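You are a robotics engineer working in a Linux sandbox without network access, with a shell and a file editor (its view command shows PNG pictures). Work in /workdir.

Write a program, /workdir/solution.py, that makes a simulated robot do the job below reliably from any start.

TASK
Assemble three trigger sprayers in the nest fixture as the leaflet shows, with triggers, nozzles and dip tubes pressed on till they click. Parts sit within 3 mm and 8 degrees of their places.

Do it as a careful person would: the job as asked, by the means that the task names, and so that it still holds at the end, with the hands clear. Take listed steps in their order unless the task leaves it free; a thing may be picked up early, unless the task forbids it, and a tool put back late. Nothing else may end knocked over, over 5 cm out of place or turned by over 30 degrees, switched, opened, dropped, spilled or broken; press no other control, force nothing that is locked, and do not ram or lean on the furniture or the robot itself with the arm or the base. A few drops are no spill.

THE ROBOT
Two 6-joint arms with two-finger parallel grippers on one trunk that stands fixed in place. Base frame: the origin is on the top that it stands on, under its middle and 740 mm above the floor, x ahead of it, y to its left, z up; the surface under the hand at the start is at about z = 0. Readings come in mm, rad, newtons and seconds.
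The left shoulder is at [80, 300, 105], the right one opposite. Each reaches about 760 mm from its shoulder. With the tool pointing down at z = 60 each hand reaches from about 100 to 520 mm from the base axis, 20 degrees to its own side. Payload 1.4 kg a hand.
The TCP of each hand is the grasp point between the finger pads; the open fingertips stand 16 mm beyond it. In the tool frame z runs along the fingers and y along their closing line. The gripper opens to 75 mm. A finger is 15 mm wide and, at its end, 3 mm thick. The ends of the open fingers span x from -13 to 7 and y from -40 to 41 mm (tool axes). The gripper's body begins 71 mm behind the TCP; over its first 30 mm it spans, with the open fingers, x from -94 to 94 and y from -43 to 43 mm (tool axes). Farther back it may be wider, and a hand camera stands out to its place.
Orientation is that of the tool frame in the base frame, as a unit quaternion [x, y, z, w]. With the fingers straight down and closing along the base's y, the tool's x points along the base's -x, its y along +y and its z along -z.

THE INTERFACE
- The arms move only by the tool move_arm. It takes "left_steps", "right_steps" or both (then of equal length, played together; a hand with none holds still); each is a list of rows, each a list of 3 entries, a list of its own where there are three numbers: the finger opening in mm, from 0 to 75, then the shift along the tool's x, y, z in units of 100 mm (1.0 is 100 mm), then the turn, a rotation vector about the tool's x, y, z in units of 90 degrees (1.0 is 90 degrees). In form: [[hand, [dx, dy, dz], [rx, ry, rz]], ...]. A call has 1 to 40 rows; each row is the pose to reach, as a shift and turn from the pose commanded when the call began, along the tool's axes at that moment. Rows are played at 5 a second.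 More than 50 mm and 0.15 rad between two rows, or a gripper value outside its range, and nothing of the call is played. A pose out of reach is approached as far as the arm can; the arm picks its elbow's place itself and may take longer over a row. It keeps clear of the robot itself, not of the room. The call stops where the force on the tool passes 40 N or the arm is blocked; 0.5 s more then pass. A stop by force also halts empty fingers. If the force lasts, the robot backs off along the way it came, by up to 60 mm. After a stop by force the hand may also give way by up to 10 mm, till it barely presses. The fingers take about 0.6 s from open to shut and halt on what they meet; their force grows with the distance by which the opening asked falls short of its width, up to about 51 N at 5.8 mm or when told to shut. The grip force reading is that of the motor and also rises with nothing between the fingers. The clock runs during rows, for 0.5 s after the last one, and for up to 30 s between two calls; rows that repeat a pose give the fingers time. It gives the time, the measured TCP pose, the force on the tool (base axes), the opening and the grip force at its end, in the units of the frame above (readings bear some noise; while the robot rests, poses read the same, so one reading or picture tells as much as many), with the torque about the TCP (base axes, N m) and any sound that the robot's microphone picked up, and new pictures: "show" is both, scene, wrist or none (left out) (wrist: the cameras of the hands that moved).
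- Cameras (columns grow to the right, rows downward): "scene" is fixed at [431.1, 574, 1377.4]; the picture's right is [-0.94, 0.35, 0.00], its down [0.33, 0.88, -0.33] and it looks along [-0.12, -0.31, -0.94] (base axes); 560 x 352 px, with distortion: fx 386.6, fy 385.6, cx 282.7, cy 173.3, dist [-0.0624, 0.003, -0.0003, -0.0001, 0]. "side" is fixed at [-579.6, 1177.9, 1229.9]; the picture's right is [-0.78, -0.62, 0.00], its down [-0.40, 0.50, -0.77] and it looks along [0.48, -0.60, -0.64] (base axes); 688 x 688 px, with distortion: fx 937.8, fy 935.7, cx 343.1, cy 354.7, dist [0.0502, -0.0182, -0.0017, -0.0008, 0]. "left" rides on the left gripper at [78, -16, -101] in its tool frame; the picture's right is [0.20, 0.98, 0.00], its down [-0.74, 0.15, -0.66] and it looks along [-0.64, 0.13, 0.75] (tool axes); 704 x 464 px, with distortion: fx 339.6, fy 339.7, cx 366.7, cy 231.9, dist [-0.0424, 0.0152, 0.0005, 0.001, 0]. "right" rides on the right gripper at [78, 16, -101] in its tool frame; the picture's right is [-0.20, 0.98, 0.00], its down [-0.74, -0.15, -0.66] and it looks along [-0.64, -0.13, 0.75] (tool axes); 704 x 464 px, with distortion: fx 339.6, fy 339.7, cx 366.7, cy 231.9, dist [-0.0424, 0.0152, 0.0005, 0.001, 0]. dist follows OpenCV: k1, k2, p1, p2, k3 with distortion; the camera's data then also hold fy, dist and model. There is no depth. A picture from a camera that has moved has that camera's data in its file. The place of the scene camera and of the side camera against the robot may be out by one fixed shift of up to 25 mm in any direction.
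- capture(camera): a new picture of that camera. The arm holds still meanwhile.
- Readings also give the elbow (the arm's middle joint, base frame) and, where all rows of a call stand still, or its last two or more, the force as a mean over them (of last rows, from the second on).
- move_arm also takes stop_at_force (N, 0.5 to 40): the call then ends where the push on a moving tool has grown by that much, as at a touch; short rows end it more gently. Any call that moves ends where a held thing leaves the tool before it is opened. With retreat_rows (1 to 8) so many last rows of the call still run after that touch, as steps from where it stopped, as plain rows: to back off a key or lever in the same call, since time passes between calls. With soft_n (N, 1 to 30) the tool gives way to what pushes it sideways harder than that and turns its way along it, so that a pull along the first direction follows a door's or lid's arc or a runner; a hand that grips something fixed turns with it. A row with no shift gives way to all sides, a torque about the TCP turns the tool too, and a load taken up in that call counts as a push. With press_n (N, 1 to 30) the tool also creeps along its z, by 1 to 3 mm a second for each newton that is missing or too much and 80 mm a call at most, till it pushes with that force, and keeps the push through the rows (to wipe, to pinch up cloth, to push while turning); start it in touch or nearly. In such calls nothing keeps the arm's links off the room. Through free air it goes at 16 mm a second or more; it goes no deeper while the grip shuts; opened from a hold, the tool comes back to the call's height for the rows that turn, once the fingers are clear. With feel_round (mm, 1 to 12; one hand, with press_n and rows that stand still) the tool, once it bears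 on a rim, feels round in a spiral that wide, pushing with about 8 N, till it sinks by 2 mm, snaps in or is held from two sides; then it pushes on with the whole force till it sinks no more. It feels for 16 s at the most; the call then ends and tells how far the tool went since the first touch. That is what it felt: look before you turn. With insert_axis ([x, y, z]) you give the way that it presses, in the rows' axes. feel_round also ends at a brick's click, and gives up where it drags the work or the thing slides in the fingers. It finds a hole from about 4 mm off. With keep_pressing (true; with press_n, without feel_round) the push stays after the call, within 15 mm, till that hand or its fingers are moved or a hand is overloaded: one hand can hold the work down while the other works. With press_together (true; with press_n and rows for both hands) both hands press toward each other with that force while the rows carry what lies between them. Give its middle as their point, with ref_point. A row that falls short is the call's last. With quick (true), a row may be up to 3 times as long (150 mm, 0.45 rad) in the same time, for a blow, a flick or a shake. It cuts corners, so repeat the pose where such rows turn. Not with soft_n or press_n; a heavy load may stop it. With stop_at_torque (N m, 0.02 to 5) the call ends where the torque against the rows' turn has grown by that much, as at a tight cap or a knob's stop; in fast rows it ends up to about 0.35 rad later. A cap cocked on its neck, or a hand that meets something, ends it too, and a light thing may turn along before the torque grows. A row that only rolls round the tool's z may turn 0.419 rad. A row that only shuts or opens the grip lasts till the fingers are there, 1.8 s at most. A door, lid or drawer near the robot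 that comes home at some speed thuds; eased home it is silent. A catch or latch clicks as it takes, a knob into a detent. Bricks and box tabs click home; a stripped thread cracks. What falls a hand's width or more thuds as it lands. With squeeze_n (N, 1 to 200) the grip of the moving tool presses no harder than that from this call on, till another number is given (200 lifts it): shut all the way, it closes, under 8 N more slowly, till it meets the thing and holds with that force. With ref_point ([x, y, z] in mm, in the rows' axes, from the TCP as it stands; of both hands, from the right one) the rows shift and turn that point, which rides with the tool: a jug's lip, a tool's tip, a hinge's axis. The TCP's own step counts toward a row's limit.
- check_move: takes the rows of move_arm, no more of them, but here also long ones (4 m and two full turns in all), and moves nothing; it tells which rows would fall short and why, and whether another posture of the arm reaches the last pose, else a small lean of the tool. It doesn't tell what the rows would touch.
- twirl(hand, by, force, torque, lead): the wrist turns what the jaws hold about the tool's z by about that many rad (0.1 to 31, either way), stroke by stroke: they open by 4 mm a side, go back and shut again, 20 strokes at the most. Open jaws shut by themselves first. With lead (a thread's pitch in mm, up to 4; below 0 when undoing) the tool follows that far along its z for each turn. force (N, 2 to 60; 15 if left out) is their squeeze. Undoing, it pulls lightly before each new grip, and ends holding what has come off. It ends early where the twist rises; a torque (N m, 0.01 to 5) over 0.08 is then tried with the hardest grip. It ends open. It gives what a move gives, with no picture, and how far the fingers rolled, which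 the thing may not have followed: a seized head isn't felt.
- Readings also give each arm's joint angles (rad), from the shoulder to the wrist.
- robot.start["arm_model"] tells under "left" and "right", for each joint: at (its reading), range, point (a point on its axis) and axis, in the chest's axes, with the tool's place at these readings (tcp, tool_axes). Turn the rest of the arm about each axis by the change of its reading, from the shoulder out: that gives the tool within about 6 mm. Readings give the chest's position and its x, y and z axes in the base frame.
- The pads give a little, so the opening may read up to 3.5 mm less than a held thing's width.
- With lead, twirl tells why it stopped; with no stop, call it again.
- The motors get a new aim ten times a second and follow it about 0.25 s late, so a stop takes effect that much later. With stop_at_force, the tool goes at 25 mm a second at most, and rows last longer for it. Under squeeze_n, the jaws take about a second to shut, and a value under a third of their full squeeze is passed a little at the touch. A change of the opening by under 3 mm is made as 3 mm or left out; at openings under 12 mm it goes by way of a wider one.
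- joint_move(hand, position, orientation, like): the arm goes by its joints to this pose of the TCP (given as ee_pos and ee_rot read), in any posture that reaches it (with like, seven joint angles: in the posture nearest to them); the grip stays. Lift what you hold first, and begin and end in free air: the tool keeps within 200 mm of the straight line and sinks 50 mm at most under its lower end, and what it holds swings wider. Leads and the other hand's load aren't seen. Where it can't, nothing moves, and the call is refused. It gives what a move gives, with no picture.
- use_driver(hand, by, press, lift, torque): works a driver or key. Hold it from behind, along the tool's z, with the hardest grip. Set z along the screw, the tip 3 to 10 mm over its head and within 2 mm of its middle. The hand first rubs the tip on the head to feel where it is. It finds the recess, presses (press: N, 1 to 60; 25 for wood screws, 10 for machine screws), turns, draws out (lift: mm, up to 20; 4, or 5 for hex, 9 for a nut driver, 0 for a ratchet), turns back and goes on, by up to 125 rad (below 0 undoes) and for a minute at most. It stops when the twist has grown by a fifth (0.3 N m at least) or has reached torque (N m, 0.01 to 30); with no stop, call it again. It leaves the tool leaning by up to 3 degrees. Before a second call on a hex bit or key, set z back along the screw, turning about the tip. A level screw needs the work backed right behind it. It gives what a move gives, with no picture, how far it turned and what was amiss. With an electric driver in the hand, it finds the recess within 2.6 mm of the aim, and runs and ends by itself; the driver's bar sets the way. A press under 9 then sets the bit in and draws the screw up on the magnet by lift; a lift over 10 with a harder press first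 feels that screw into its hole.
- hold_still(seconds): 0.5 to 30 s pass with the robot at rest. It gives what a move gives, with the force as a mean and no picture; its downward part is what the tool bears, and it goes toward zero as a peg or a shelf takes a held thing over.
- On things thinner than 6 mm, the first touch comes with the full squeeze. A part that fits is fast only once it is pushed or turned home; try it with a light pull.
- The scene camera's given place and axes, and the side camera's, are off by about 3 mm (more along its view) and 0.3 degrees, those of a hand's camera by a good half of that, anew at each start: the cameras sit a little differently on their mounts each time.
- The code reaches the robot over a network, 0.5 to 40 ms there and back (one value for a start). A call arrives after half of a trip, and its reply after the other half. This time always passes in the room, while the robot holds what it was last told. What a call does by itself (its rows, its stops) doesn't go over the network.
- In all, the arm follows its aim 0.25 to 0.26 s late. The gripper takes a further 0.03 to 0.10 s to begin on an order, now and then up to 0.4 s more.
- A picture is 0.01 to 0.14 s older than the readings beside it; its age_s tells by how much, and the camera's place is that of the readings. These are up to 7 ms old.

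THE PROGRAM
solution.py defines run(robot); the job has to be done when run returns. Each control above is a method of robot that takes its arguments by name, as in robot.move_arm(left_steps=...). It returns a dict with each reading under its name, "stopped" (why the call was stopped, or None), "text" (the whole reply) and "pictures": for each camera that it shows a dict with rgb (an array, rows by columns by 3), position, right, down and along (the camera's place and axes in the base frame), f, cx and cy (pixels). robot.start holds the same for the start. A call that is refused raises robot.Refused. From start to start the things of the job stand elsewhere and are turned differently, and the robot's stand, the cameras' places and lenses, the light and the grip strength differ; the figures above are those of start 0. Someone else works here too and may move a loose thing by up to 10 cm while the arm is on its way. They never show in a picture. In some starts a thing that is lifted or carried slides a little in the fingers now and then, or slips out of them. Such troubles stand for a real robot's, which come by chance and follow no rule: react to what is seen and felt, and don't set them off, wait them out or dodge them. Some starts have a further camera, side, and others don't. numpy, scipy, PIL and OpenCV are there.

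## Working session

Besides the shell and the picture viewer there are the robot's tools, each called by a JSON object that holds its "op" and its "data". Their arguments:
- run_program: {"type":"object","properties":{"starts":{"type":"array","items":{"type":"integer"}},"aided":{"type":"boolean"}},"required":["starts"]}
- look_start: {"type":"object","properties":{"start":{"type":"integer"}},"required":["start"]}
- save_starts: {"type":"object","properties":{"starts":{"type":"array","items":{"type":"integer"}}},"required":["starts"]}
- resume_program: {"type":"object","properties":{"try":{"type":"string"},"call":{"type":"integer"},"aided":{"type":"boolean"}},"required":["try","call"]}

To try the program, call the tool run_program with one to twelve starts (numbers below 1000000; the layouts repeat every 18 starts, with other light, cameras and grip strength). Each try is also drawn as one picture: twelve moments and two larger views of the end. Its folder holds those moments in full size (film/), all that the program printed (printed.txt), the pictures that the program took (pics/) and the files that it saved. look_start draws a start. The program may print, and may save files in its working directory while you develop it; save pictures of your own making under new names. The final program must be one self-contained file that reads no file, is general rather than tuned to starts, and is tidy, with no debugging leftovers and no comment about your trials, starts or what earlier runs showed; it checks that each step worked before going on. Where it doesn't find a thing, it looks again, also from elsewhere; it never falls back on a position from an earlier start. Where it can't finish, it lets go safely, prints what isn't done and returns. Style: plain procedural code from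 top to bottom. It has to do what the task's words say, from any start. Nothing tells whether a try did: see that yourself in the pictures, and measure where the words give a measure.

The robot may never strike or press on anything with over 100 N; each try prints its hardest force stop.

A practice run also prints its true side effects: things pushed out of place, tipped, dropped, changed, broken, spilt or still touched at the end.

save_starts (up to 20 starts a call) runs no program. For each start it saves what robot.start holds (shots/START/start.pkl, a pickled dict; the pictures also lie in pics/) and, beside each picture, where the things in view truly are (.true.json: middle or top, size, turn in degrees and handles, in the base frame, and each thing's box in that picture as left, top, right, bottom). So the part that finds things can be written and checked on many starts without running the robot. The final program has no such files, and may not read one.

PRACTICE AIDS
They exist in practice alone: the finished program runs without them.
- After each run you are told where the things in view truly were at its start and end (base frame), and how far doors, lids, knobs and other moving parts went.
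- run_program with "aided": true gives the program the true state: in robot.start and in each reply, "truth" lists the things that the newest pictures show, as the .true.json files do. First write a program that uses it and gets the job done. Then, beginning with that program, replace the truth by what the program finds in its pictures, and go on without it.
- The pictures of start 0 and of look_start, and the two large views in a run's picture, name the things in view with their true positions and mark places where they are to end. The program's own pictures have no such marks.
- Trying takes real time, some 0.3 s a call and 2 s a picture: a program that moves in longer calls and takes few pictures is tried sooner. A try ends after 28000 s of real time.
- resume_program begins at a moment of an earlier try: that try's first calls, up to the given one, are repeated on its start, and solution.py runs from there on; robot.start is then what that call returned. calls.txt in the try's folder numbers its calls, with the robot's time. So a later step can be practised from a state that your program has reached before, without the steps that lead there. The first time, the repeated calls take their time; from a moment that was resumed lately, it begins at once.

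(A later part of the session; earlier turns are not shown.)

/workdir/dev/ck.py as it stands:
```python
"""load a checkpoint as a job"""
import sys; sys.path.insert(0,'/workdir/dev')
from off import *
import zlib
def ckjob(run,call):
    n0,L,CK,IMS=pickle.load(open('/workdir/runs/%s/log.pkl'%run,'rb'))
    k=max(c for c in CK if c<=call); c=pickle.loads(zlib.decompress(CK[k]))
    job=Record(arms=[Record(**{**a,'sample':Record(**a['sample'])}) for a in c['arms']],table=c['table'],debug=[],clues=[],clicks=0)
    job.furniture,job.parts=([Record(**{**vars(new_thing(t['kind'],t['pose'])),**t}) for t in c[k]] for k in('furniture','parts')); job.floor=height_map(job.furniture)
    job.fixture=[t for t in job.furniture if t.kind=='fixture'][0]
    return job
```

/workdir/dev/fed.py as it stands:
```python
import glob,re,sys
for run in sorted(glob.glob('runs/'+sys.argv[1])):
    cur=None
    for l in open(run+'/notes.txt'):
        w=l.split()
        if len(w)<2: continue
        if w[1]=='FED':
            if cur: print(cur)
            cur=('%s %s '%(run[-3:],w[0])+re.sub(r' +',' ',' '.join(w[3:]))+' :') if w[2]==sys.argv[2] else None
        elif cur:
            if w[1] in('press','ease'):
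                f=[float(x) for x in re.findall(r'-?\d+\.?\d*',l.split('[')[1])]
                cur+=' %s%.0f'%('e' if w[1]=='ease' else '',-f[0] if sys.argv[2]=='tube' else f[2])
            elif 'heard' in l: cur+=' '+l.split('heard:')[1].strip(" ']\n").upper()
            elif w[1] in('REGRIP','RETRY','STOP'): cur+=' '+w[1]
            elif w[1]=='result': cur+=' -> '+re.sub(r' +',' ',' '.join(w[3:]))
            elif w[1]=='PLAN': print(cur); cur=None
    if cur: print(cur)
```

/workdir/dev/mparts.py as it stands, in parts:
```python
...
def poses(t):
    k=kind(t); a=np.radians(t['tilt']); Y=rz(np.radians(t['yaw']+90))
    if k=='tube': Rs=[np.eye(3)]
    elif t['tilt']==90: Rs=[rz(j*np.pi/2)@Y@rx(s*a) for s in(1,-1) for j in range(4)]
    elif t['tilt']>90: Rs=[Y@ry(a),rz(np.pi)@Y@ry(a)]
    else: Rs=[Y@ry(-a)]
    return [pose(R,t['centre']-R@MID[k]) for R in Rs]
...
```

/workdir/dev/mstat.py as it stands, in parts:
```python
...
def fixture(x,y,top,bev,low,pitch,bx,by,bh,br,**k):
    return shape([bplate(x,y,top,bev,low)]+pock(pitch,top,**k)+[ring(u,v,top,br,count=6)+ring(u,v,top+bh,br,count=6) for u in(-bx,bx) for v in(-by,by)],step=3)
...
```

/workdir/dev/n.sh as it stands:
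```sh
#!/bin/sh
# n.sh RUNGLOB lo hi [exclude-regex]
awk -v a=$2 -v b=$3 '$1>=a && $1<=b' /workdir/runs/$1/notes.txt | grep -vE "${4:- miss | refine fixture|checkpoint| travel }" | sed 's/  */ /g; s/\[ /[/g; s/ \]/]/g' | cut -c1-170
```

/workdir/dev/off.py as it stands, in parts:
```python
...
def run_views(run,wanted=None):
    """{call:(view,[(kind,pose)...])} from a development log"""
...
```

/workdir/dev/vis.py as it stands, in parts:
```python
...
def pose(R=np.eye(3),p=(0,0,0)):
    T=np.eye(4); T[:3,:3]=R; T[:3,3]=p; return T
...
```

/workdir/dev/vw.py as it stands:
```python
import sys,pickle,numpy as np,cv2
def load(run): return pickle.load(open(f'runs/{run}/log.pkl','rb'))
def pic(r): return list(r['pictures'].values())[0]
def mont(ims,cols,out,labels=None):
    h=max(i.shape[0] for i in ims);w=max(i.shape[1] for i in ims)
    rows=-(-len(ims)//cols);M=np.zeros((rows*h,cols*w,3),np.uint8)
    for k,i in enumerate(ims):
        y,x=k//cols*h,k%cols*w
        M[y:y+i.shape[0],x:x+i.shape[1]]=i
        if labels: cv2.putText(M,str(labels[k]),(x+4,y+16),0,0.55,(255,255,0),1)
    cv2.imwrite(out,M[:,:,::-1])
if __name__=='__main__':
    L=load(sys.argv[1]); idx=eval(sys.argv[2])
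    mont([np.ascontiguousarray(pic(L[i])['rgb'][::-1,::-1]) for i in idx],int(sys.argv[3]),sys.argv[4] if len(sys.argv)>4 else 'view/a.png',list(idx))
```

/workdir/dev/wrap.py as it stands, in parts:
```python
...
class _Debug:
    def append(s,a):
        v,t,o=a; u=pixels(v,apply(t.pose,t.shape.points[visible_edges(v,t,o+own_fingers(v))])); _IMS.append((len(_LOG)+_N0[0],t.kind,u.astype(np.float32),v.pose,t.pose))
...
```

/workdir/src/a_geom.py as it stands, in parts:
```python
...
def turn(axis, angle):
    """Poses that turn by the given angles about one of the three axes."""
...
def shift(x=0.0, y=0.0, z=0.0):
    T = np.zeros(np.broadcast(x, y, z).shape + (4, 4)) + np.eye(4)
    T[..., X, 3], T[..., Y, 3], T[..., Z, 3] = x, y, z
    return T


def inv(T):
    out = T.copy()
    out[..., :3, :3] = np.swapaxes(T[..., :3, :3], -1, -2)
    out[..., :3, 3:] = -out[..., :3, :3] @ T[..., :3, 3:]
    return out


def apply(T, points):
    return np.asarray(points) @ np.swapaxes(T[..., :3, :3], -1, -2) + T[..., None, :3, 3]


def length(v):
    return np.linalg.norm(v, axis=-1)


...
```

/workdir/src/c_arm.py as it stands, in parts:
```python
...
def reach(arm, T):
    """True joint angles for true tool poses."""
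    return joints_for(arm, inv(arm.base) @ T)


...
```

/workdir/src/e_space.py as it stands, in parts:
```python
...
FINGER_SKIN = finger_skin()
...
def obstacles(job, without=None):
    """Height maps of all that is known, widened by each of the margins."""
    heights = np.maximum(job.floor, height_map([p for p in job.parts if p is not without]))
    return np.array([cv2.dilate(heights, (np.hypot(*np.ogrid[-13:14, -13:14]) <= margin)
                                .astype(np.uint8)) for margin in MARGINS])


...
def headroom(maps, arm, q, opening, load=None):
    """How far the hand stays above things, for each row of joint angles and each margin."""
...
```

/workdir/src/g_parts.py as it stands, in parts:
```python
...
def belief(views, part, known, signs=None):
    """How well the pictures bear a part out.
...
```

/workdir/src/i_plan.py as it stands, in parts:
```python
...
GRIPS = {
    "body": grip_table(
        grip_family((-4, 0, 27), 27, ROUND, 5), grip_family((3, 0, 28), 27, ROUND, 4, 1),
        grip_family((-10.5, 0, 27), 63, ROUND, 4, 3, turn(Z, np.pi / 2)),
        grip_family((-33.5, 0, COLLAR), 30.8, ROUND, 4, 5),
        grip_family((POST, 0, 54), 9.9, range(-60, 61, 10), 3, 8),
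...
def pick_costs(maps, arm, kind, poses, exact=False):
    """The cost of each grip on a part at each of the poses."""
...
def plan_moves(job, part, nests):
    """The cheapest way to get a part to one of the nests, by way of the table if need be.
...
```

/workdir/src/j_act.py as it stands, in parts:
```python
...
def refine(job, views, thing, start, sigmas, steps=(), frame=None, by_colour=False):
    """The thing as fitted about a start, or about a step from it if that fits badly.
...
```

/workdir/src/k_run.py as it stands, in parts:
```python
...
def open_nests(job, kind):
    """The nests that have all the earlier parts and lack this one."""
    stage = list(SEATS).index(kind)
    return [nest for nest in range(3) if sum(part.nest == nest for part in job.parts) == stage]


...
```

```bash
cd /workdir && grep -n -A6 "^FINGER\|^PLATE\|NEST_PITCH =" src/b_models.py | head -40; grep -n -B1 -A14 "def fixture" src/b_models.py; cat > dev/t12.py <<'EOF'
from ck import *
for ck in(419,455,466):
    job=ckjob('025_start87',ck)
    part=[p for p in job.parts if p.kind=='nozzle' and abs(p.pose[0,3]-332)<1.5 and p.nest is None][0]
    plan=plan_moves(job,part,open_nests(job,'nozzle'))
    T=part.pose@plan.alike@plan.grip
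    print(plan.cost,T.round(2),reach(plan.arm,T).round(2))
    for o in (27,29,31,33,35,37): print(o,headroom(obstacles(job,part),plan.arm,reach(plan.arm,T)[None],o).round(1))
    F=inv(job.fixture.pose)
    fingers=FINGER_SKIN+[0,13.5,0]; P=apply(F@T,np.vstack([fingers,fingers*[1,-1,1]])); P=P[P[:,2]<13]; print(P[P[:,1].argmax()])
EOF
OMP_NUM_THREADS=1 python3 dev/t12.py;  python3 dev/ov.py 025_start87 "457,460,468,471" 2 500 "nozzle"
```

```text
73:FINGER = np.array([             # z, back, front, inner face, outer face
74-    [TIP, -5.95, 6.1, -0.09, 2.85], [-11.1, -29.1, 6.1, 0.75, 7.65],
75-    [-42, -57, 6.5, 2.83, 20.3], [-52, -68, 6.6, 3.5, 23.5], [-70, -94, 6.6, 3.5, 23.5]])
76-
77-
78-def finger_shape(side):
79-    levels = [rect(back, front, side * inner, side * outer, z)
106-
107:def fixture_shape():
108-    bolts = [ring(x, y, PLATE, 6, count=6) + ring(x, y, PLATE + 3.4, 6, count=6)
109-             for x in (-36.5, 36.5) for y in (-128, 128)]
110-    return shape([plate(48.55, 140.05, PLATE, 2.1)] + pockets(NEST_PITCH, PLATE) + bolts, step=3)
111-
112-
113-def lathe(axis, x, z, *steps):
114-    """A round solid from pairs of (place along the axis, radius)."""
115-    return sum((ring(x, 0, at, r) if axis == Z else ring(at, 0, z, r, X) for at, r in steps), [])
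116-
117-
118-def body_tray_shape():
119-    return shape([plate(44.2, 102, 6, 1.5)], step=3, bulk=[
120-        box(*span, y - 24, y + 24, 6, top)
121-        for y in (-66, 0, 66) for span, top in (((-36, 26), 23.5), ((26, 38), 44.5))])
4.223855517729758 [[ -0.57   0.82   0.05 331.33]
 [  0.82   0.57  -0.07 -57.45]
 [ -0.09   0.    -1.    18.99]
 [  0.     0.     0.     1.  ]] [ 0.94  0.82  1.08  1.16  1.56 -0.02]
27 [[  3.    1.9 -12.9 -13. ]]
29 [[  3.    1.9 -12.9 -13. ]]
31 [[  2.9 -10.9 -12.9 -13. ]]
33 [[  2.9 -11.9 -12.9 -12.9]]
35 [[  1.9 -11.9 -12.9 -12.9]]
37 [[-10.9 -12.9 -12.9 -12.9]]
[  15.97 -143.73    3.03]
22.19825878106392 [[ -0.55   0.82   0.15 329.92]
 [  0.8    0.57  -0.21 -55.37]
 [ -0.26   0.    -0.97  20.79]
 [  0.     0.     0.     1.  ]] [ 0.94  0.62  1.42  0.86  1.55 -0.03]
27 [[  3.6   1.2 -10.8 -11.8]]
29 [[  2.6   0.2 -11.8 -11.8]]
31 [[  2.6  -9.8 -11.8 -11.8]]
33 [[  1.2  -9.8 -11.8 -11.8]]
35 [[  0.5 -10.8 -11.8 -11.8]]
37 [[  0.2 -10.8 -11.8 -11.8]]
[  16.24 -144.07    4.23]
10.024588714616593 [[  0.82   0.57  -0.07 332.93]
 [  0.57  -0.82  -0.05 -57.81]
 [ -0.09   0.    -1.    21.21]
 [  0.     0.     0.     1.  ]] [ 1.    0.71  1.25  1.18  1.47 -1.54]
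27 [[  2.   -9.8 -10.8 -10.8]]
29 [[ -8.8 -10.8 -10.8 -10.8]]
31 [[ -9.8 -10.8 -10.8 -10.8]]
33 [[-10.8 -10.8 -10.8 -10.8]]
35 [[-10.8 -10.8 -10.8 -10.8]]
37 [[-10.8 -10.8 -10.8 -10.8]]
[   1.45 -141.21    5.2 ]
```

View /workdir/view/a.png

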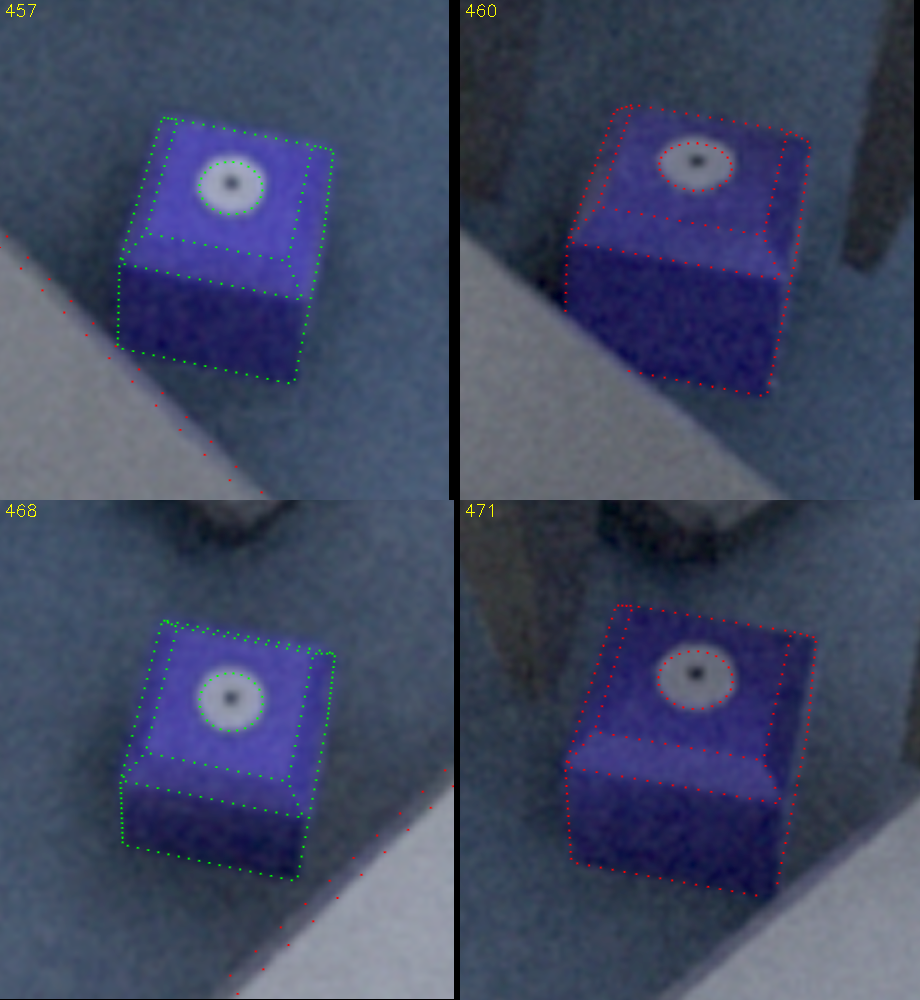

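```bash
cd /workdir && dev/n.sh 025_start92 0 700 | grep -E "MAKE|PLAN|FAIL|SLID|REPLY.*reach" | head -30; cat > dev/t12.py <<'EOF'
from ck import *
for ck in(60,356):
    job=ckjob('025_start92',ck)
    part=[p for p in job.parts if p.kind=='trigger' and p.pose[0,3]>480 and p.nest is None][0]
    print((inv(job.fixture.pose)@part.pose).round(2), job.fixture.pose[:3,3])
    maps=obstacles(job,part)
    g=GRIPS['trigger']
    for arm in job.arms:
        c=pick_costs(maps,arm,'trigger',part.pose[None],True)[0]
        for k in np.argsort(c)[:6]:
            if np.isinf(c[k]): break
            T=part.pose@g.poses[k]; q=reach(arm,T)
            print(arm.name,k,round(c[k],1),g.tolls[k],g.widths[k],'z',T[:3,2].round(2),'y',T[:3,1].round(2),q.round(2),headroom(maps,arm,q[None],g.widths[k]+10).round(1))
print([ (t.kind,t.pose[:3,3].round(0),t.pose[:3,0].round(2)) for t in job.furniture])
EOF
OMP_NUM_THREADS=1 python3 dev/t12.py; ls runs/025_start92; ls runs/025_start92/pics | head -5
```

```text
43 PLAN body [172.6 515.2 -0.] left 0.06 False
71 PLAN body [226.7 291. 0.2] left 1.79 False
98 PLAN body [300.5 602.6 0.1] left 14.17 True
117 PLAN body [259.5 230.7 0.] left 2.76 False
144 PLAN piston [465.6 -106.8 0.4] left 1.46 False
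157 SLID
165 PLAN piston [495.4 34.8 0.2] left 1.57 False
191 PLAN piston [260.6 109.1 0.] left 1.88 False
217 PLAN piston [181. 150.1 0.5] left 2.29 False
243 PLAN trigger [111.3 -139.5 4.8] left 11.53 False
246 REPLY None ["left hand out of reach, approached as far as the arm can: row 2 (row 2: the arm would meet the robot's body; short by 8.0 mm and 0.0 rad)"]
246 FAILED PICK False
247 PLAN trigger [526.5 -165. 4.6] right 17.35 True
267 PLAN trigger [149.6 -71.2 4.6] left 4.02 False
301 PLAN trigger [111.1 -140.9 4.8] right 21.35 True
321 PLAN trigger [157.2 21.3 4.6] left 7.11 False
356 MAKE ROOM trigger [488.4 131. 4.5] inf
356 PLAN trigger [488.4 131. 4.5] left inf False
356 PLAN nozzle [314.6 -112.9 8.3] left 2.69 False
369 SLID
383 PLAN nozzle [281. -158.2 8.3] left 6.24 False
410 PLAN tube [338.5 387.2 20.6] left 22.81 True
429 PLAN tube [339.7 60.6 6.9] left 4.40 False
461 PLAN tube [338.5 435.2 20.7] left 23.38 True
480 PLAN tube [140.5 -124.8 6.9] left 4.88 False
[[  -0.31   -0.93    0.2    99.83]
 [   0.77   -0.38   -0.51 -364.78]
 [   0.55   -0.      0.83    4.63]
 [   0.      0.      0.      1.  ]] [426.51 199.73   0.01]
right 28 0.9 0.0 16.7 z [ 0.03 -0.06 -1.  ] y [-0.93 -0.38 -0.  ] [ 0.38  0.93  0.9   1.32  1.63 -1.58] [[7.1 7.1 7.1 7.1]]
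right 26 1.1 0.0 16.7 z [ 0.09 -0.22 -0.97] y [-0.93 -0.38 -0.  ] [ 0.44  0.95  0.93  1.29  1.8  -1.51] [[6.1 6.1 6.1 6.1]]
right 27 1.2 0.0 16.7 z [ 0.09 -0.22 -0.97] y [0.93 0.38 0.  ] [0.26 0.94 0.85 1.33 1.8  1.45] [[6.1 6.1 6.1 6.1]]
right 25 1.6 0.0 16.7 z [ 0.15 -0.37 -0.92] y [0.93 0.38 0.  ] [0.33 0.93 0.89 1.31 1.98 1.51] [[5.3 5.3 5.3 5.3]]
right 24 1.7 0.0 16.7 z [ 0.15 -0.37 -0.92] y [-0.93 -0.38 -0.  ] [ 0.5   0.98  0.93  1.29  1.97 -1.45] [[5.3 5.3 5.3 5.3]]
right 29 1.8 0.0 16.7 z [ 0.03 -0.06 -1.  ] y [0.93 0.38 0.  ] [0.2  0.98 0.79 1.37 1.63 1.39] [[7.1 7.1 7.1 7.1]]
[[ -0.32  -0.93   0.21  61.84]
 [  0.77  -0.38  -0.51 -68.77]
 [  0.55  -0.     0.83   4.53]
 [  0.     0.     0.     1.  ]] [426.51 199.73   0.01]
[('stand', array([0., 0., 0.]), array([1., 0., 0.])), ('leaflet', array([548., 156.,   0.]), array([ 1.  , -0.07,  0.  ])), ('parts tray', array([330., -75.,  -0.]), array([ 1.,  0., -0.])), ('fixture', array([427., 200.,   0.]), array([1., 0., 0.])), ('rack', array([275., 435.,  -0.]), array([ 1.,  0., -0.])), ('body tray', array([416., 487.,  -0.]), array([ 1.,  0., -0.]))]
calls.txt
film
film.png
log.pkl
notes.txt
pics
printed.txt
solution.py
000_left.json
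000_left.png
000_right.json
000_right.png
000_scene.json
```

```bash
cd /workdir && sed -i 's/p.pose\[0,3\]>480 and/p.pose[0,3]>480 and p.pose[1,3]>0 and/; s/for ck in(60,356)/for ck in(43,144,243)/' dev/t12.py && OMP_NUM_THREADS=1 python3 dev/t12.py; dev/n.sh 025_start92 144 192 | grep -v -E " in |refine" | head -40; python3 -c "
from PIL import Image
import glob
f=sorted(glob.glob('runs/025_start92/pics/*_left.png'),key=lambda f:int(f.split('/')[-1].split('_')[0])); print(len(f))
"; python3 dev/ov.py 025_start92 "-167,-157" 2 700 "full"
```

```text
[[ -0.32  -0.93   0.21  61.84]
 [  0.77  -0.38  -0.51 -68.77]
 [  0.55  -0.     0.83   4.53]
 [  0.     0.     0.     1.  ]] [426.51 199.73   0.01]
left 231 13.8 7.0 16.7 z [ 0.01 -0.02 -1.  ] y [0.92 0.38 0.  ] [ 0.47  0.97  0.83  1.34  1.55 -0.71] [[  1.  -13.  -15.  -32.8]]
[[ -0.32  -0.93   0.21  61.84]
 [  0.77  -0.38  -0.51 -68.77]
 [  0.55  -0.     0.83   4.53]
 [  0.     0.     0.     1.  ]] [426.51 199.73   0.01]
left 231 13.9 7.0 16.7 z [ 0.01 -0.02 -1.  ] y [0.92 0.38 0.  ] [ 0.47  0.98  0.82  1.34  1.55 -0.71] [[  1.  -13.  -15.  -32.8]]
[[ -0.32  -0.93   0.21  61.84]
 [  0.77  -0.38  -0.51 -68.77]
 [  0.55  -0.     0.83   4.53]
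 [  0.     0.     0.     1.  ]] [426.51 199.73   0.01]
left 231 13.9 7.0 16.7 z [ 0.01 -0.02 -1.  ] y [0.92 0.38 0.  ] [ 0.47  0.98  0.82  1.34  1.55 -0.71] [[  1.  -13.  -15.  -32.8]]
[('stand', array([0., 0., 0.]), array([1., 0., 0.])), ('leaflet', array([548., 156.,   0.]), array([ 1.  , -0.07,  0.  ])), ('parts tray', array([330., -75.,  -0.]), array([ 1.,  0., -0.])), ('fixture', array([427., 200.,   0.]), array([1., 0., 0.])), ('rack', array([275., 435.,  -0.]), array([ 1.,  0., -0.])), ('body tray', array([416., 487.,  -0.]), array([ 1.,  0., -0.]))]
144 body 0.61 0.64 0.27
144 PLAN piston [465.6 -106.8 0.4] left 1.46 False
146 belief 0.80
146 dot 0.70 0.54149866
153 grip piston [-0.3 0.3 -0.4 -0.1 -0.1 -0.1] 8.20 9.60 [0.4 -0.6 -0.1]
154 held piston 0.56 [-2.7 -0.2 -2.1 -0. 0.7 0.]
157 held piston 0.42 [-0.1 -0. -0.1 0.1 -0.1 -0.]
157 SLID
157 PUT ASIDE
159 held piston 0.44 [-0.1 -0.1 0.2 0.2 -0.5 -0.1]
165 PLAN piston [495.4 34.8 0.2] left 1.57 False
167 belief 0.79
167 dot 0.76 0.5315165
174 grip piston [-0.1 0.4 0.3 -0. 0. 0.] 8.20 9.60 [-0. 0.1 0.]
175 held piston 0.54 [0.3 -0.1 0.1 -0.2 0.2 0.1]
178 held piston 0.42 [0.2 0. -0.3 -0.2 0.9 0.1]
180 held piston 0.49 [0.2 -0.4 -0.3 0.5 1. -0.2]
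186 FED piston (0, 0) 2.88 [-1.8 1. 2.1]
191 body 0.57 0.60 0.27
191 result piston 0.58 [0.1 -0. -0.1 0.2 0.1 0.1]
191 dot 0.59 0.54951656
191 PLAN piston [260.6 109.1 0.] left 1.88 False
101
```

View /workdir/view/a.png

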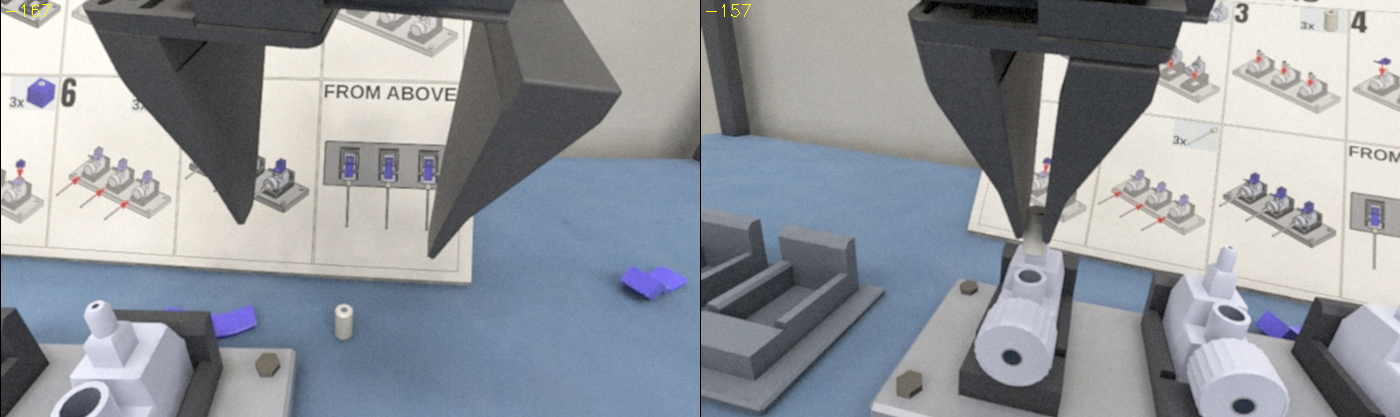

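```bash
cd /workdir && dev/n.sh 025_start99 0 700 | grep -E "PLAN nozzle|cand.*nozz|FORGET" | head -20;  dev/n.sh 025_start99 455 500 " miss | refine fixture|checkpoint| in | travel |refine body" | head -40; python3 dev/ov.py 025_start99 "466,469,474,479" 4 350 "nozzle"
```

```text
43 candidate nozzle [369. -142. 16.] 3 0.68
43 candidate nozzle [276. 83. 8.] 3 0.76
43 candidate nozzle [435. -106. 8.] 3 0.65
389 PLAN nozzle [280.7 80.7 0.3] left 2.06 False
417 PLAN nozzle [373.6 -142.4 8.1] right 4.12 False
446 PLAN nozzle [440.6 -109.2 8.5] right 21.01 True
465 PLAN nozzle [266.9 61.2 8.5] left 8.06 False
586 PLAN nozzle [285.2 43.2 0.] left 2.10 False
588 FORGET nozzle [285.2 43.2 0.]
588 candidate nozzle [267. 71. 8.] 1 -0.08
588 candidate nozzle [279. 56. 8.] 1 -0.08
588 candidate nozzle [297. 50. 8.] 1 -0.08
588 candidate nozzle [312. 23. 8.] 1 -0.08
588 candidate nozzle [294. 32. 8.] 1 -0.08
588 candidate nozzle [315. 41. 8.] 1 -0.08
592 candidate nozzle [270. 83. 8.] 3 0.00
592 candidate nozzle [285. 68. 8.] 3 0.00
596 candidate nozzle [258. 71. 8.] 3 0.00
598 candidate nozzle [495. 209. 8.] 1 0.55
598 PLAN nozzle [488.1 212.2 8.5] left 27.41 True
455 grip nozzle [0.3 0. 0.5 0.1 -0. 0.] 16.40 17 [0.1 0.1 0.2]
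456 refine nozzle 0.57 101.26 [-0.2 -0.8 -0. 0.9 0. 1.]
456 held nozzle 0.57 [0.1 -0.8 0. -1.1 0.2 -0.7]
459 refine nozzle 0.58 107.24 [0.1 -0.2 -0. 0.1 -0.2 -0.5]
459 held nozzle 0.58 [0. -0.3 -0. 0.1 -0.2 0.5]
465 PLAN nozzle [266.9 61.2 8.5] left 8.06 False
468 refine nozzle 0.59 47.23 [1.4 1.4 -0. -0.1 0. -0.7]
468 belief 0.43
471 refine nozzle 0.53 66.78 [0. -1. 0.2 0. 0. 0.5]
475 grip nozzle [-0.2 -0.6 0.3 -0. -0. 0.1] 16.40 17 [-0.3 1.3 0.1]
476 refine nozzle 0.50 55.87 [-0.6 -0.1 -0. -0.2 0. -0.2]
476 held nozzle 0.50 [-0.5 -0.2 -0.3 -0.3 -0.1 0.1]
479 refine nozzle 0.45 63.32 [-0. 0.2 -0.1 0.5 0.1 -0.2]
479 held nozzle 0.45 [0.1 0.2 0. -0.1 0.1 0.5]
481 refine nozzle 0.51 62.41 [-0. 0.2 -0.1 0.5 0.1 -0.1]
481 held nozzle 0.51 [0.1 0.2 0.1 -0.2 0.2 0.5]
486 FED nozzle (0, 0) 8.58 [-3.5 2.1 6.4]
486 RETRY
489 refine nozzle 0.48 65.10 [-0. 0.2 -0.1 0.5 0.1 -0.2]
489 held nozzle 0.48 [0.1 0.2 0.1 -0.2 0.2 0.5]
491 refine nozzle 0.46 64.05 [-0. 0.3 -0.1 0.6 0.2 -0.3]
491 held nozzle 0.46 [0.1 0.3 0.1 -0.1 0.2 0.6]
496 FED nozzle (0, 0) 9.01 [-1.7 -0.2 5.2]
496 RETRY
499 refine nozzle 0.49 61.31 [-0. 0.2 -0.2 0.7 0.3 -0.2]
499 held nozzle 0.49 [0.2 0.2 0.1 -0.2 0.3 0.7]
```

View /workdir/view/a.png

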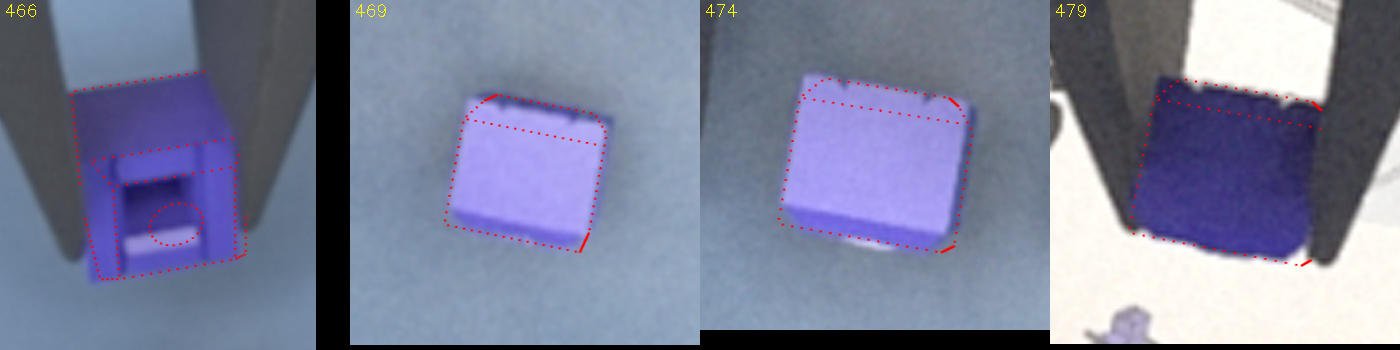

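```bash
cd /workdir && cat dev/off.py; grep -n -A12 "def nozzle" src/b_models.py; grep -n '"nozzle"' src/b_models.py; grep -n -A32 "^def new_view" src/d_see.py; ls dev
```

```text
"""offline helpers around src/*"""
import sys,glob,pickle,time,os; sys.path.insert(0,'/workdir/dev')
for f in sorted(glob.glob('/workdir/src/*.py')): exec(compile(open(f).read(),f,'exec'))
from vw import mont
from mock import truth
np.set_printoptions(linewidth=200,suppress=True,precision=2)
RUNS=sorted(glob.glob('/workdir/runs/011_*'))
def nominal(s):
    T=shift(77.6,-16*s,-101.5); T[:3,:3]=Rotation.from_matrix(np.array([[.2*s,.98,0],[-.74,.15*s,-.66],[-.64,.13*s,.75]]).T).as_matrix(); return nudge(T,[0,0,0,0,0,-.0035*s])
def load_views(run):
    L=pickle.load(open(run+'/log.pkl','rb'))
    arms={n:Record(name=n,side=s,error=ERROR_MEAN.copy(),mount=nominal(s),trim=np.eye(4),table_colour=np.log([88,113,143])) for n,s in(('left',1),('right',-1))}; V=[]
    for a in arms.values(): a.first=np.array([0.003,0.435,1.272,1.429,1.56,0.0]); a.first_terms=error_terms(a,a.first,np.zeros(6)); set_error(a,ERROR_MEAN)
    for r in L:
        a=arms[r['h']]; a.q,a.way,a.width=r['q'],r['way'],r['w']; V.append(new_view(a,r['raw']))
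    return list(arms.values()),V
def overlay(v,things,size=500,pad=15,gamma=.7,crop=None,dots=True):
    U=[pixels(v,apply(t.pose,t.shape.points[visible_edges(v,t,list(things)+own_fingers(v))])) for t in things]
    A=np.array([[0,0],v.size]) if crop is None else pixels(v,np.vstack([apply(t.pose,t.shape.corners) for t in crop])).clip(0,v.size)
    if crop is None: pad=0
    lo,hi=A.min(0)-pad,A.max(0)+pad; s=size/(hi-lo).max()
    im=cv2.warpAffine(v.rgb,np.array([[-s,0,s*hi[0]],[0,-s,s*hi[1]]]),tuple(((hi-lo)*s).astype(int).tolist()),flags=cv2.INTER_CUBIC)
    im=((im/255.)**gamma*255).astype(np.uint8)
    if dots:
      for k,u in enumerate(U):
        for x,y in (hi-u)*s: cv2.circle(im,(int(x*16),int(y*16)),8,[(255,0,0),(0,255,0),(255,255,0),(255,0,255)][k%4],-1,cv2.LINE_AA,4)
    return im
def mosaic(V,x0=-80,x1=720,y0=-450,y1=780,s=1.,z=0,T=np.eye(4)):
    Yg,Xg=np.meshgrid(np.arange(y1,y0,-1/s),np.arange(x1,x0,-1/s)); P=apply(T,np.stack([Xg,Yg,Xg*0+z],-1))
    acc=0;W=1e-12
    for v in V:
        uv=pixels(v,P); m=~silhouette(v,own_fingers(v),5); m[360:]=0; d=v.pose[:3,3]-P
        w=value_at(m,uv)*(d[...,2]/length(d)*200/length(d))**6
        acc=acc+cv2.remap(v.rgb,uv.astype(np.float32),None,cv2.INTER_LINEAR)*w[...,None]; W=W+w
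    return ((acc/W[...,None]/255)**.7*255).astype(np.uint8)
def calibrated(run,f='dev/cal1.pkl'):
    arms,V=load_views(run); c=pickle.load(open('/workdir/'+f,'rb'))[run]
    for a,(m,e) in zip(arms,c[0]): a.mount=m; set_error(a,e)
    for v,p in zip(V,c[1]): place_camera(v); v.pose=p
    return arms,V,c[2]
def ticks(im,x0,x1,y0,y1,s):
    im=im.copy()
    for x in range(int(x0)//20*20+20,int(x1),20): cv2.putText(im,'-%d'%x,(0,int((x1-x)*s)+4),0,0.35,(255,255,0),1)
    for y in range(int(y0)//20*20+20,int(y1),20): cv2.putText(im,'|%d'%y,(int((y1-y)*s)-1,10),0,0.35,(255,255,0),1)
    return im
note=lambda *a:None
from scipy.spatial import cKDTree
def param_step(kind,build,th,scenes,reach,fixed=(),prior=.3):
    """scenes: list of (views, things of this kind, others)"""
    keys=[k for k in th if k not in fixed]; S=SHAPES[kind]
    def d(k):
        P=build(**{**th,k:th[k]+1e-4}).points; D=(P[cKDTree(P).query(S.points)[1]]-S.points)/1e-4; D[length(D)>300]=0; return D
    dP=np.stack([d(k) for k in keys],2); n=len(keys); HH=np.eye(n)*prior; bb=np.zeros(n)
    for V,T,O in scenes:
        nodes=V+T; sl={id(x):n+6*i+np.arange(6) for i,x in enumerate(nodes)}; H=np.zeros((n+6*len(nodes),)*2); b=np.zeros(len(H))
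        for x in nodes: c=sl[id(x)]; H[np.ix_(c,c)]+=x.firm; b[c]+=x.firm@gap(x.pose,x.home)
        for f in all_edges(V,T,O,reach):
            m,w,g,P=edge_misses(f); w=w/(1+(m/(reach/2.5))**2)**2
            J=np.hstack([np.einsum('ni,nik->nk',g@f.thing.pose[:3,:3],dP[f.index]),g,np.cross(P-f.thing.pose[:3,3],g),-g,-np.cross(P-f.view.pose[:3,3],g)]); c=np.r_[np.arange(n),sl[id(f.thing)],sl[id(f.view)]]
            H[np.ix_(c,c)]+=J.T@(J*w[:,None]); b[c]+=J.T@(m*w)
        K=np.linalg.solve(H[n:,n:],H[n:,:n]); HH+=H[:n,:n]-H[:n,n:]@K; bb+=b[:n]-K.T@b[n:]
    for k,v in zip(keys,-np.linalg.solve(HH,bb)): th[k]=round(float(th[k]+v),3)
    SHAPES[kind]=build(**th)
    for V,T,O in scenes:
        for t in T: t.shape=SHAPES[kind]
MID=dict(body=[-10.5,0,35.1],trigger=[-14.7,0,13],nozzle=[0,0,8],piston=[0,0,10],tube=[-54.3,0,0])
def true_pose(t):
    k=t['name'].split()[-1]; R=turn(Z,(t['yaw']+90)*DEG)@turn(Y,0 if k=='tube' else -t['tilt']*DEG)
    return k,shift(*t['centre'])@R@shift(*-np.array(MID[k]))
def true_things(run):
    T={}
    for t in truth(int(run.split('start')[-1]))+sum([r['truth'] or [] for r in pickle.load(open(run+'/log.pkl','rb'))],[]): T[t['name'],tuple(t['centre'])]=t
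    return [t for t in T.values() if t['name']!='leaflet']
def plain_things(run):
    out=[]
    for t in true_things(run):
        k,T=true_pose(t)
        if k=='tube' or t['tilt'] in(0,27,33):
            if k!='tube': low=apply(T,SHAPES[k].corners)[:,2].min(); T=shift(z=(8 if low>5 else 0)-low)@T
            out.append(new_thing(k,T,.3,.01)); out[-1].firm[2,2]=100
    return out
def load_log(run):
    start,L=pickle.load(open(run+'/log.pkl','rb')); arms={n:new_arm(n,s,start) for n,s in(('left',1),('right',-1))}; V=[]
    for n,k,r in L:
        if n=='move_arm':
            a=arms['left' if 'left_steps' in k else 'right']; b=a.q; take_readings(a,r); a.way=np.clip(a.way+(a.q-b)/.002,-1,1)
        if n=='capture': V.append(new_view(arms[k['camera']],r['pictures'][k['camera']]))
    return list(arms.values()),V
R12=sorted(glob.glob('/workdir/runs/012_*'))
def run_views(run,wanted=None):
    """{call:(view,[(kind,pose)...])} from a development log"""
    run=glob.glob('/workdir/runs/'+run)[0]; n0,L,CK,IMS=pickle.load(open(run+'/log.pkl','rb')); import zlib
    c=pickle.loads(zlib.decompress(CK[min(CK)])); arms={a['name']:Record(**a) for a in c['arms']}
    caps=[i+1+n0 for i,(n,k,r) in enumerate(L) if r.get('pictures')]
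    files=sorted((f for f in glob.glob(run+'/pics/*.png') if not os.path.basename(f).startswith('000')),key=lambda f:int(os.path.basename(f).split('_')[0]))[-len(caps):]
    out={}
    for i,(n,k,r) in enumerate(L):
        if n=='move_arm': take_readings(arms['left' if 'left_steps' in k else 'right'],r)
        U=[m for m in IMS if m[0]==i+1+n0]
        if r.get('pictures') and U and (wanted is None or i+1+n0 in wanted):
            cam=list(r['pictures'])[0]; v=new_view(arms[cam],{**r['pictures'][cam],'rgb':cv2.imread(files[caps.index(i+1+n0)])[:,:,::-1].copy()}); v.pose=v.home=U[0][3]; out[i+1+n0]=v,[(m[1],m[4]) for m in U]
    return out,[new_thing(t['kind'],t['pose']) for t in c['furniture']]
184:def nozzle_shape():
185-    return shape([square(0, 0, 8.5, 0) + square(0, 0, 8.5, 13.14) + square(0, 0, 6.6, 15.63)],
186-                 [(ring(0, 0, 15.7, 2.96), (0, 0, 1), -1), (square(0, 0, 4.8, 0), (0, 0, -1), 1)], 1.0)
187-
188-
189-def tube_shape():
190-    return shape([lathe(X, 0, 0, (-108.5, 1.0), (-106, 2.03), (-21.3, 2.03)),
191-                  lathe(X, 0, 0, (-21.3, 3.0), (-19.8, 5.98), (-8.5, 5.98)),
192-                  lathe(X, 0, 0, (-8.5, 3.2), (-1.2, 3.2), (0, 2.2))], most=24)
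193-
194-
195-VIOLET = ("trigger", "nozzle")
196-TRAYS = ("parts tray", "rack", "body tray")
195:VIOLET = ("trigger", "nozzle")
201:          "nozzle": nozzle_shape(), "tube": tube_shape(), "body tray": body_tray_shape(),
44:def new_view(arm, raw):
45-    smooth = cv2.GaussianBlur(raw["rgb"].astype(np.float32), (0, 0), 0.7)
46-    gx = cv2.Scharr(smooth, cv2.CV_32F, 1, 0).astype(np.int16)
47-    gy = cv2.Scharr(smooth, cv2.CV_32F, 0, 1).astype(np.int16)
48-    view = Record(arm=arm, q=arm.q, width=arm.width, terms=error_terms(arm, arm.q, arm.way),
49-                  rgb=raw["rgb"], gx=gx, gy=gy, grain=max(np.median(length(gx[::4, ::4])), 12.0),
50-                  size=np.array(raw["rgb"].shape[1::-1]), centre=np.array([raw["cx"], raw["cy"]]),
51-                  focal=np.array([raw["f"], raw.get("fy", raw["f"])]),
52-                  lens=np.array(raw.get("dist", np.zeros(5)), float))
53-    place_camera(view)
54-    view.clear = ~silhouette(view, own_fingers(view), 4)
55-    view.clear[int(CLEAR_ROWS * view.size[1]):] = False
56-    view.colours = colour_maps(view.rgb, view.clear)
57-    return view
58-
59-
60-def cameras_at(arm, views, errors):
61-    """Where the arm's model has the views' cameras, for each row of errors."""
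62-    q = np.array([view.q + errors @ view.terms.T for view in views])
63-    return base_pose(arm, errors) @ tool_at(arm, q) @ arm.mount
64-
65-
66-def place_camera(view):
67-    arm = view.arm
68-    view.pose = view.home = hand_at(arm, view.q + view.terms @ arm.error) @ arm.mount
69-    J = jacobian(arm, view.q, view.home[:3, 3])
70-    view.firm = np.linalg.inv(J @ J.T * 0.0012 ** 2 + np.diag(spread(0.2, 0.0007) ** 2))
71-
72-
73-def project(view, points):
74-    """Pixels of points that are given in the camera's frame."""
75-    z = np.maximum(points[..., Z], 1.0)
76-    x, y = np.clip(points[..., X] / z, -1.6, 1.6), np.clip(points[..., Y] / z, -1.6, 1.6)
body.pkl
bodyp.pkl
build.sh
cal0.pkl
cal1.pkl
cal12.pkl
cal13.pkl
cal2.pkl
cal3.pkl
calls.py
ck.py
dv.py
err.py
exp.py
fed.py
fix.pkl
joints.py
kin.py
lib0.py
lib1.py
lin.pkl
lin.py
lin2.py
mask_left.npy
mask_right.npy
mfing.py
mfix.py
mock.py
mont.py
mparts.py
ms.py
mstat.py
n.sh
off.py
ov.py
overview.py
pfit.py
pr.py
rough.py
sl.py
slides.py
sub.py
t.py
t10.py
t11.py
t12.py
t2.py
t3.py
t4.py
t5.py
t6.py
t7.py
t8.py
t9.py
th_body.pkl
th_nozzle.pkl
th_piston.pkl
th_stat.pkl
th_trigger.pkl
th_tube.pkl
tr.py
vis.py
vw.py
wrap.py
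x_body.py
x_body2.py
x_body3.py
x_joint.py
x_probe.py
```

```bash
cd /workdir && sed -i "s/if not os.path.basename(f).startswith('000')),key/if not os.path.basename(f).startswith('000') and 'scene' not in f),key/" dev/off.py && cat > dev/t13.py <<'EOF'
from ck import *
FACES=shift(z=8)@np.array([np.eye(4),turn(Y,np.pi),*turn(Y,np.array([1,-1])*np.pi/2),*turn(X,np.array([1,-1])*np.pi/2)])@shift(z=-8)
for run in sorted(sum([glob.glob('runs/'+g) for g in sys.argv[1:]],[])):
    N=[l.split() for l in open(run+'/notes.txt') if l[0].isdigit()]
    calls=[int(b[0]) for a,b in zip(N,N[1:]) if b[1]=='belief' and a[1:3]==['refine','nozzle'] and float(b[2])>.33]
    V,F=run_views(run[5:],calls); row=[]
    for c in calls:
        v,U=V[c]; pose=[p for k,p in U if k=='nozzle'][0]
        n0,L,CK,IMS=pickle.load(open(run+'/log.pkl','rb')); v.pose=v.home=[m for m in IMS if m[0]==c and m[1]=='nozzle'][0][3]
        job=ckjob(run[5:],c-1); v.arm.load=None
        part=min([p for p in job.parts if p.kind=='nozzle'],key=lambda p:length(p.pose[:3,3]-pose[:3,3]))
        known=job.furniture+[p for p in job.parts if p is not part]; out=[]
        for f in FACES:
            t=refine(job,[v],part,pose@f,(1.5,1.5,.3,.004,.004,.1),by_colour=True)
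            out.append(belief([v],t,known))
        out=np.array(out)
        if pose[2,2]<.9 or out[0]-out[1:].max()<.15: print(run[5:],c,round(pose[2,2],1),out)
        else: row.append(round(out[0]-out[1:].max(),2))
    print(run[5:],np.array(row))
EOF
OMP_NUM_THREADS=1 python3 dev/t13.py '025*' '021*' '020*' 2>&1 | tail -70
```

```text
020_start20 [0.48 0.53]
020_start22 [0.68 0.56 0.65]
020_start23 [0.39 0.6  0.49]
020_start26 [0.64 0.63 0.64]
020_start27 572 0.0 [ 0.5   0.36  0.21  0.15 -0.07 -0.02]
020_start27 592 0.0 [ 0.69  0.38  0.17  0.14  0.04 -0.01]
020_start27 [0.66 0.47]
020_start34 [0.64 0.66 0.65 0.55]
021_start72 [0.69 0.58 0.49]
021_start73 [0.72 0.46]
021_start74 [0.46 0.49 0.66]
021_start78 [0.64 0.59 0.55 0.66]
021_start79 [0.54 0.45 0.48]
021_start82 [0.51 0.42 0.41]
021_start83 [0.38 0.48 0.57 0.57]
021_start84 [0.45 0.55 0.66]
021_start85 625 0.0 [0.5  0.36 0.15 0.31 0.26 0.22]
021_start85 [0.55 0.55 0.68 0.57]
021_start86 [0.59 0.55 0.62]
021_start87 521 -0.0 [0.71 0.38 0.18 0.16 0.07 0.05]
021_start87 [0.67 0.64 0.5 ]
021_start89 [0.53 0.58 0.5 ]
025_start106 [0.68 0.58 0.54]
025_start73 [0.73 0.53 0.74 0.62 0.63]
025_start79 [0.57 0.43 0.44]
025_start85 [0.58 0.49 0.59]
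025_start87 [0.67 0.7  0.51 0.68 0.71 0.61]
025_start89 [0.59 0.64 0.46]
025_start92 [0.42 0.43]
025_start93 [0.58 0.33 0.44 0.57]
025_start94 [0.64 0.68 0.54]
025_start95 [0.57 0.37 0.57]
025_start98 [0.67 0.67 0.62]
025_start99 448 -0.0 [ 0.36  0.57  0.16  0.17 -0.04 -0.16]
025_start99 468 0.0 [ 0.43  0.63  0.07  0.33 -0.13 -0.08]
025_start99 610 0.0 [0.27 0.3  0.35 0.22 0.32 0.21]
025_start99 [0.65 0.54]
```

```bash
cd /workdir && dev/n.sh 025_start99 546 586 " miss | refine |checkpoint| travel " | head -50; python3 dev/ov.py 025_start99 "-551,-581" 2 500 "tip"; python3 dev/fed.py '025*' nozzle | cut -c1-150 | head -14
```

```text
546 in 0.30 [5.8 -0.5 8.3] [-1.1 1.1 6.]
546 FED nozzle (2.7, 0) 9.27 [-1.1 1.1 6.]
546 RETRY
549 held nozzle 0.46 [0.1 0.2 0.1 -0.1 0.2 0.5]
551 held nozzle 0.48 [0.1 0.2 0.1 -0.2 0.2 0.6]
552 in 12.50 [-1.1 -0.1 11.4] [-1.6 -0.7 0.7]
553 in 9.45 [-0.3 -0.4 9.7] [0. 0.3 0.5]
554 in 6.40 [2.3 -1.3 9.3] [-0.6 -0.2 2.7]
555 in 3.35 [5. -2.8 8.7] [-2.9 1.5 4.1]
556 in 0.30 [5.3 -2.6 6.7] [0.1 0.8 2.4]
556 WEDGED 7.13
557 FED nozzle (-2.7, 0) 1.91 [2. -0. 3.4]
558 press [3.8 0.2 6.3] 0
559 press [6.3 -0.2 9.9] 0
560 press [6.6 -0.6 12.6] 0
561 press [7.3 -0.3 16.5] 0
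562 press [9.8 -0.9 19.7] 0
563 press [6. 0.2 24.4] 0
564 STOP stopped in row 5 (left hand): the arm was blocked; the commanded pose is now the measured one ['stopped in row 5 (left hand): the arm was blocked; the commanded 
565 REGRIP -0.95
571 press [0.4 -0.1 3.4] 0
572 press [-0.7 -0.5 11.] 0
573 press [-3.4 0.1 16.1] 0
574 press [-1.1 -0.9 17.8] 0
575 press [-0.9 -1.1 19.] 0
576 press [-3.1 0.1 26.3] 0
577 press [-5.8 0.3 32.8] 0
578 ease [-1. -1.1 21.1] 0
579 ease [-3.9 0.4 16.] 0
580 ease [0.8 -1.3 3.1] 0
580 RETRY
581 PUT ASIDE
583 held nozzle 0.49 [2.9 -0.4 3.3 0.4 -0.1 -1.1]
586 PLAN nozzle [285.2 43.2 0.] left 2.10 False
106 411 (0, 0) 2.37 [0.4 0.3 5.5] : SNAP 6 e6 -> 0.65 [-0.1 0.4 0.2 -0.3 0.5 -0.2]
106 438 (0, 0) 1.93 [ 1.8 -0.4 4.4] : SNAP 9 e5 -> 0.67 [-0.1 0.4 0.2 -0. 0.6 0.4]
106 465 (0, 0) 2.48 [-1.7 0.9 4.6] : SNAP 9 e4 -> 0.62 [-0.1 0.4 0.2 0. 0.5 0.4]
t73 421 (0, 0) 1.43 [0. 0.5 3.2] : 3 SNAP 8 e4 -> 0.71 [-0.2 -0.3 0.2 -0. 0. -0. ]
t73 452 (0, 0) 3.03 [-0.6 -0.5 7.7] : SNAP 13 e0 -> 0.73 [-0.2 0.2 0.6 -0.1 -0.2 -0.5]
t73 502 (0, 0) 1.59 [0.9 0.7 1.9] : SNAP 5 -> 0.67 [-0.3 0.4 0.7 -0.3 -0.8 -0.6]
t79 464 (0, 0) 0.98 [ 3.2 -1. 1.4] : 6 SNAP 11 e3 -> 0.71 [-0.2 0.3 0.2 -0.5 -0.3 -0.9]
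t79 492 (0, 0) 2.31 [ 0.8 -1.4 6.8] : SNAP 7 e5 -> 0.61 [-0.1 0.4 0.1 -0. 0.6 -0.2]
t85 492 (0, 0) 1.16 [ 2.4 -0.2 0.6] : 8 SNAP 9 e1 -> 0.63 [-0.2 0.4 0.7 -0.5 -1.2 -0.2]
t85 520 (0, 0) 1.07 [ 3.6 -0.8 2.4] : 7 SNAP 7 e4 -> 0.68 [-0.2 0.4 0.2 0. -0.2 0. ]
t85 549 (0, 0) 3.42 [-1.9 -3.2 -1.6] : 2 SNAP 13 e-1 -> 0.67 [-0.2 -0.4 0. 0.1 1. 0.6]
t87 411 (0, 0) 1.39 [1.4 1.5 1.4] : 8 SNAP 9 e5 -> 0.72 [ 0.1 -0.1 0.1 -0.5 0.8 0.8]
t87 446 (0, 0) 1.01 [1. 1.6 4.9] : 5 SNAP 12 e3 -> 0.75 [ 0.4 -0. 0.4 0. -0.8 -0.1]
t89 413 (0, 0) 1.40 [ 0.3 -0.4 4.6] : SNAP 7 e3 -> 0.71 [-0.2 0.5 0.1 0.7 0.4 0.5]
```

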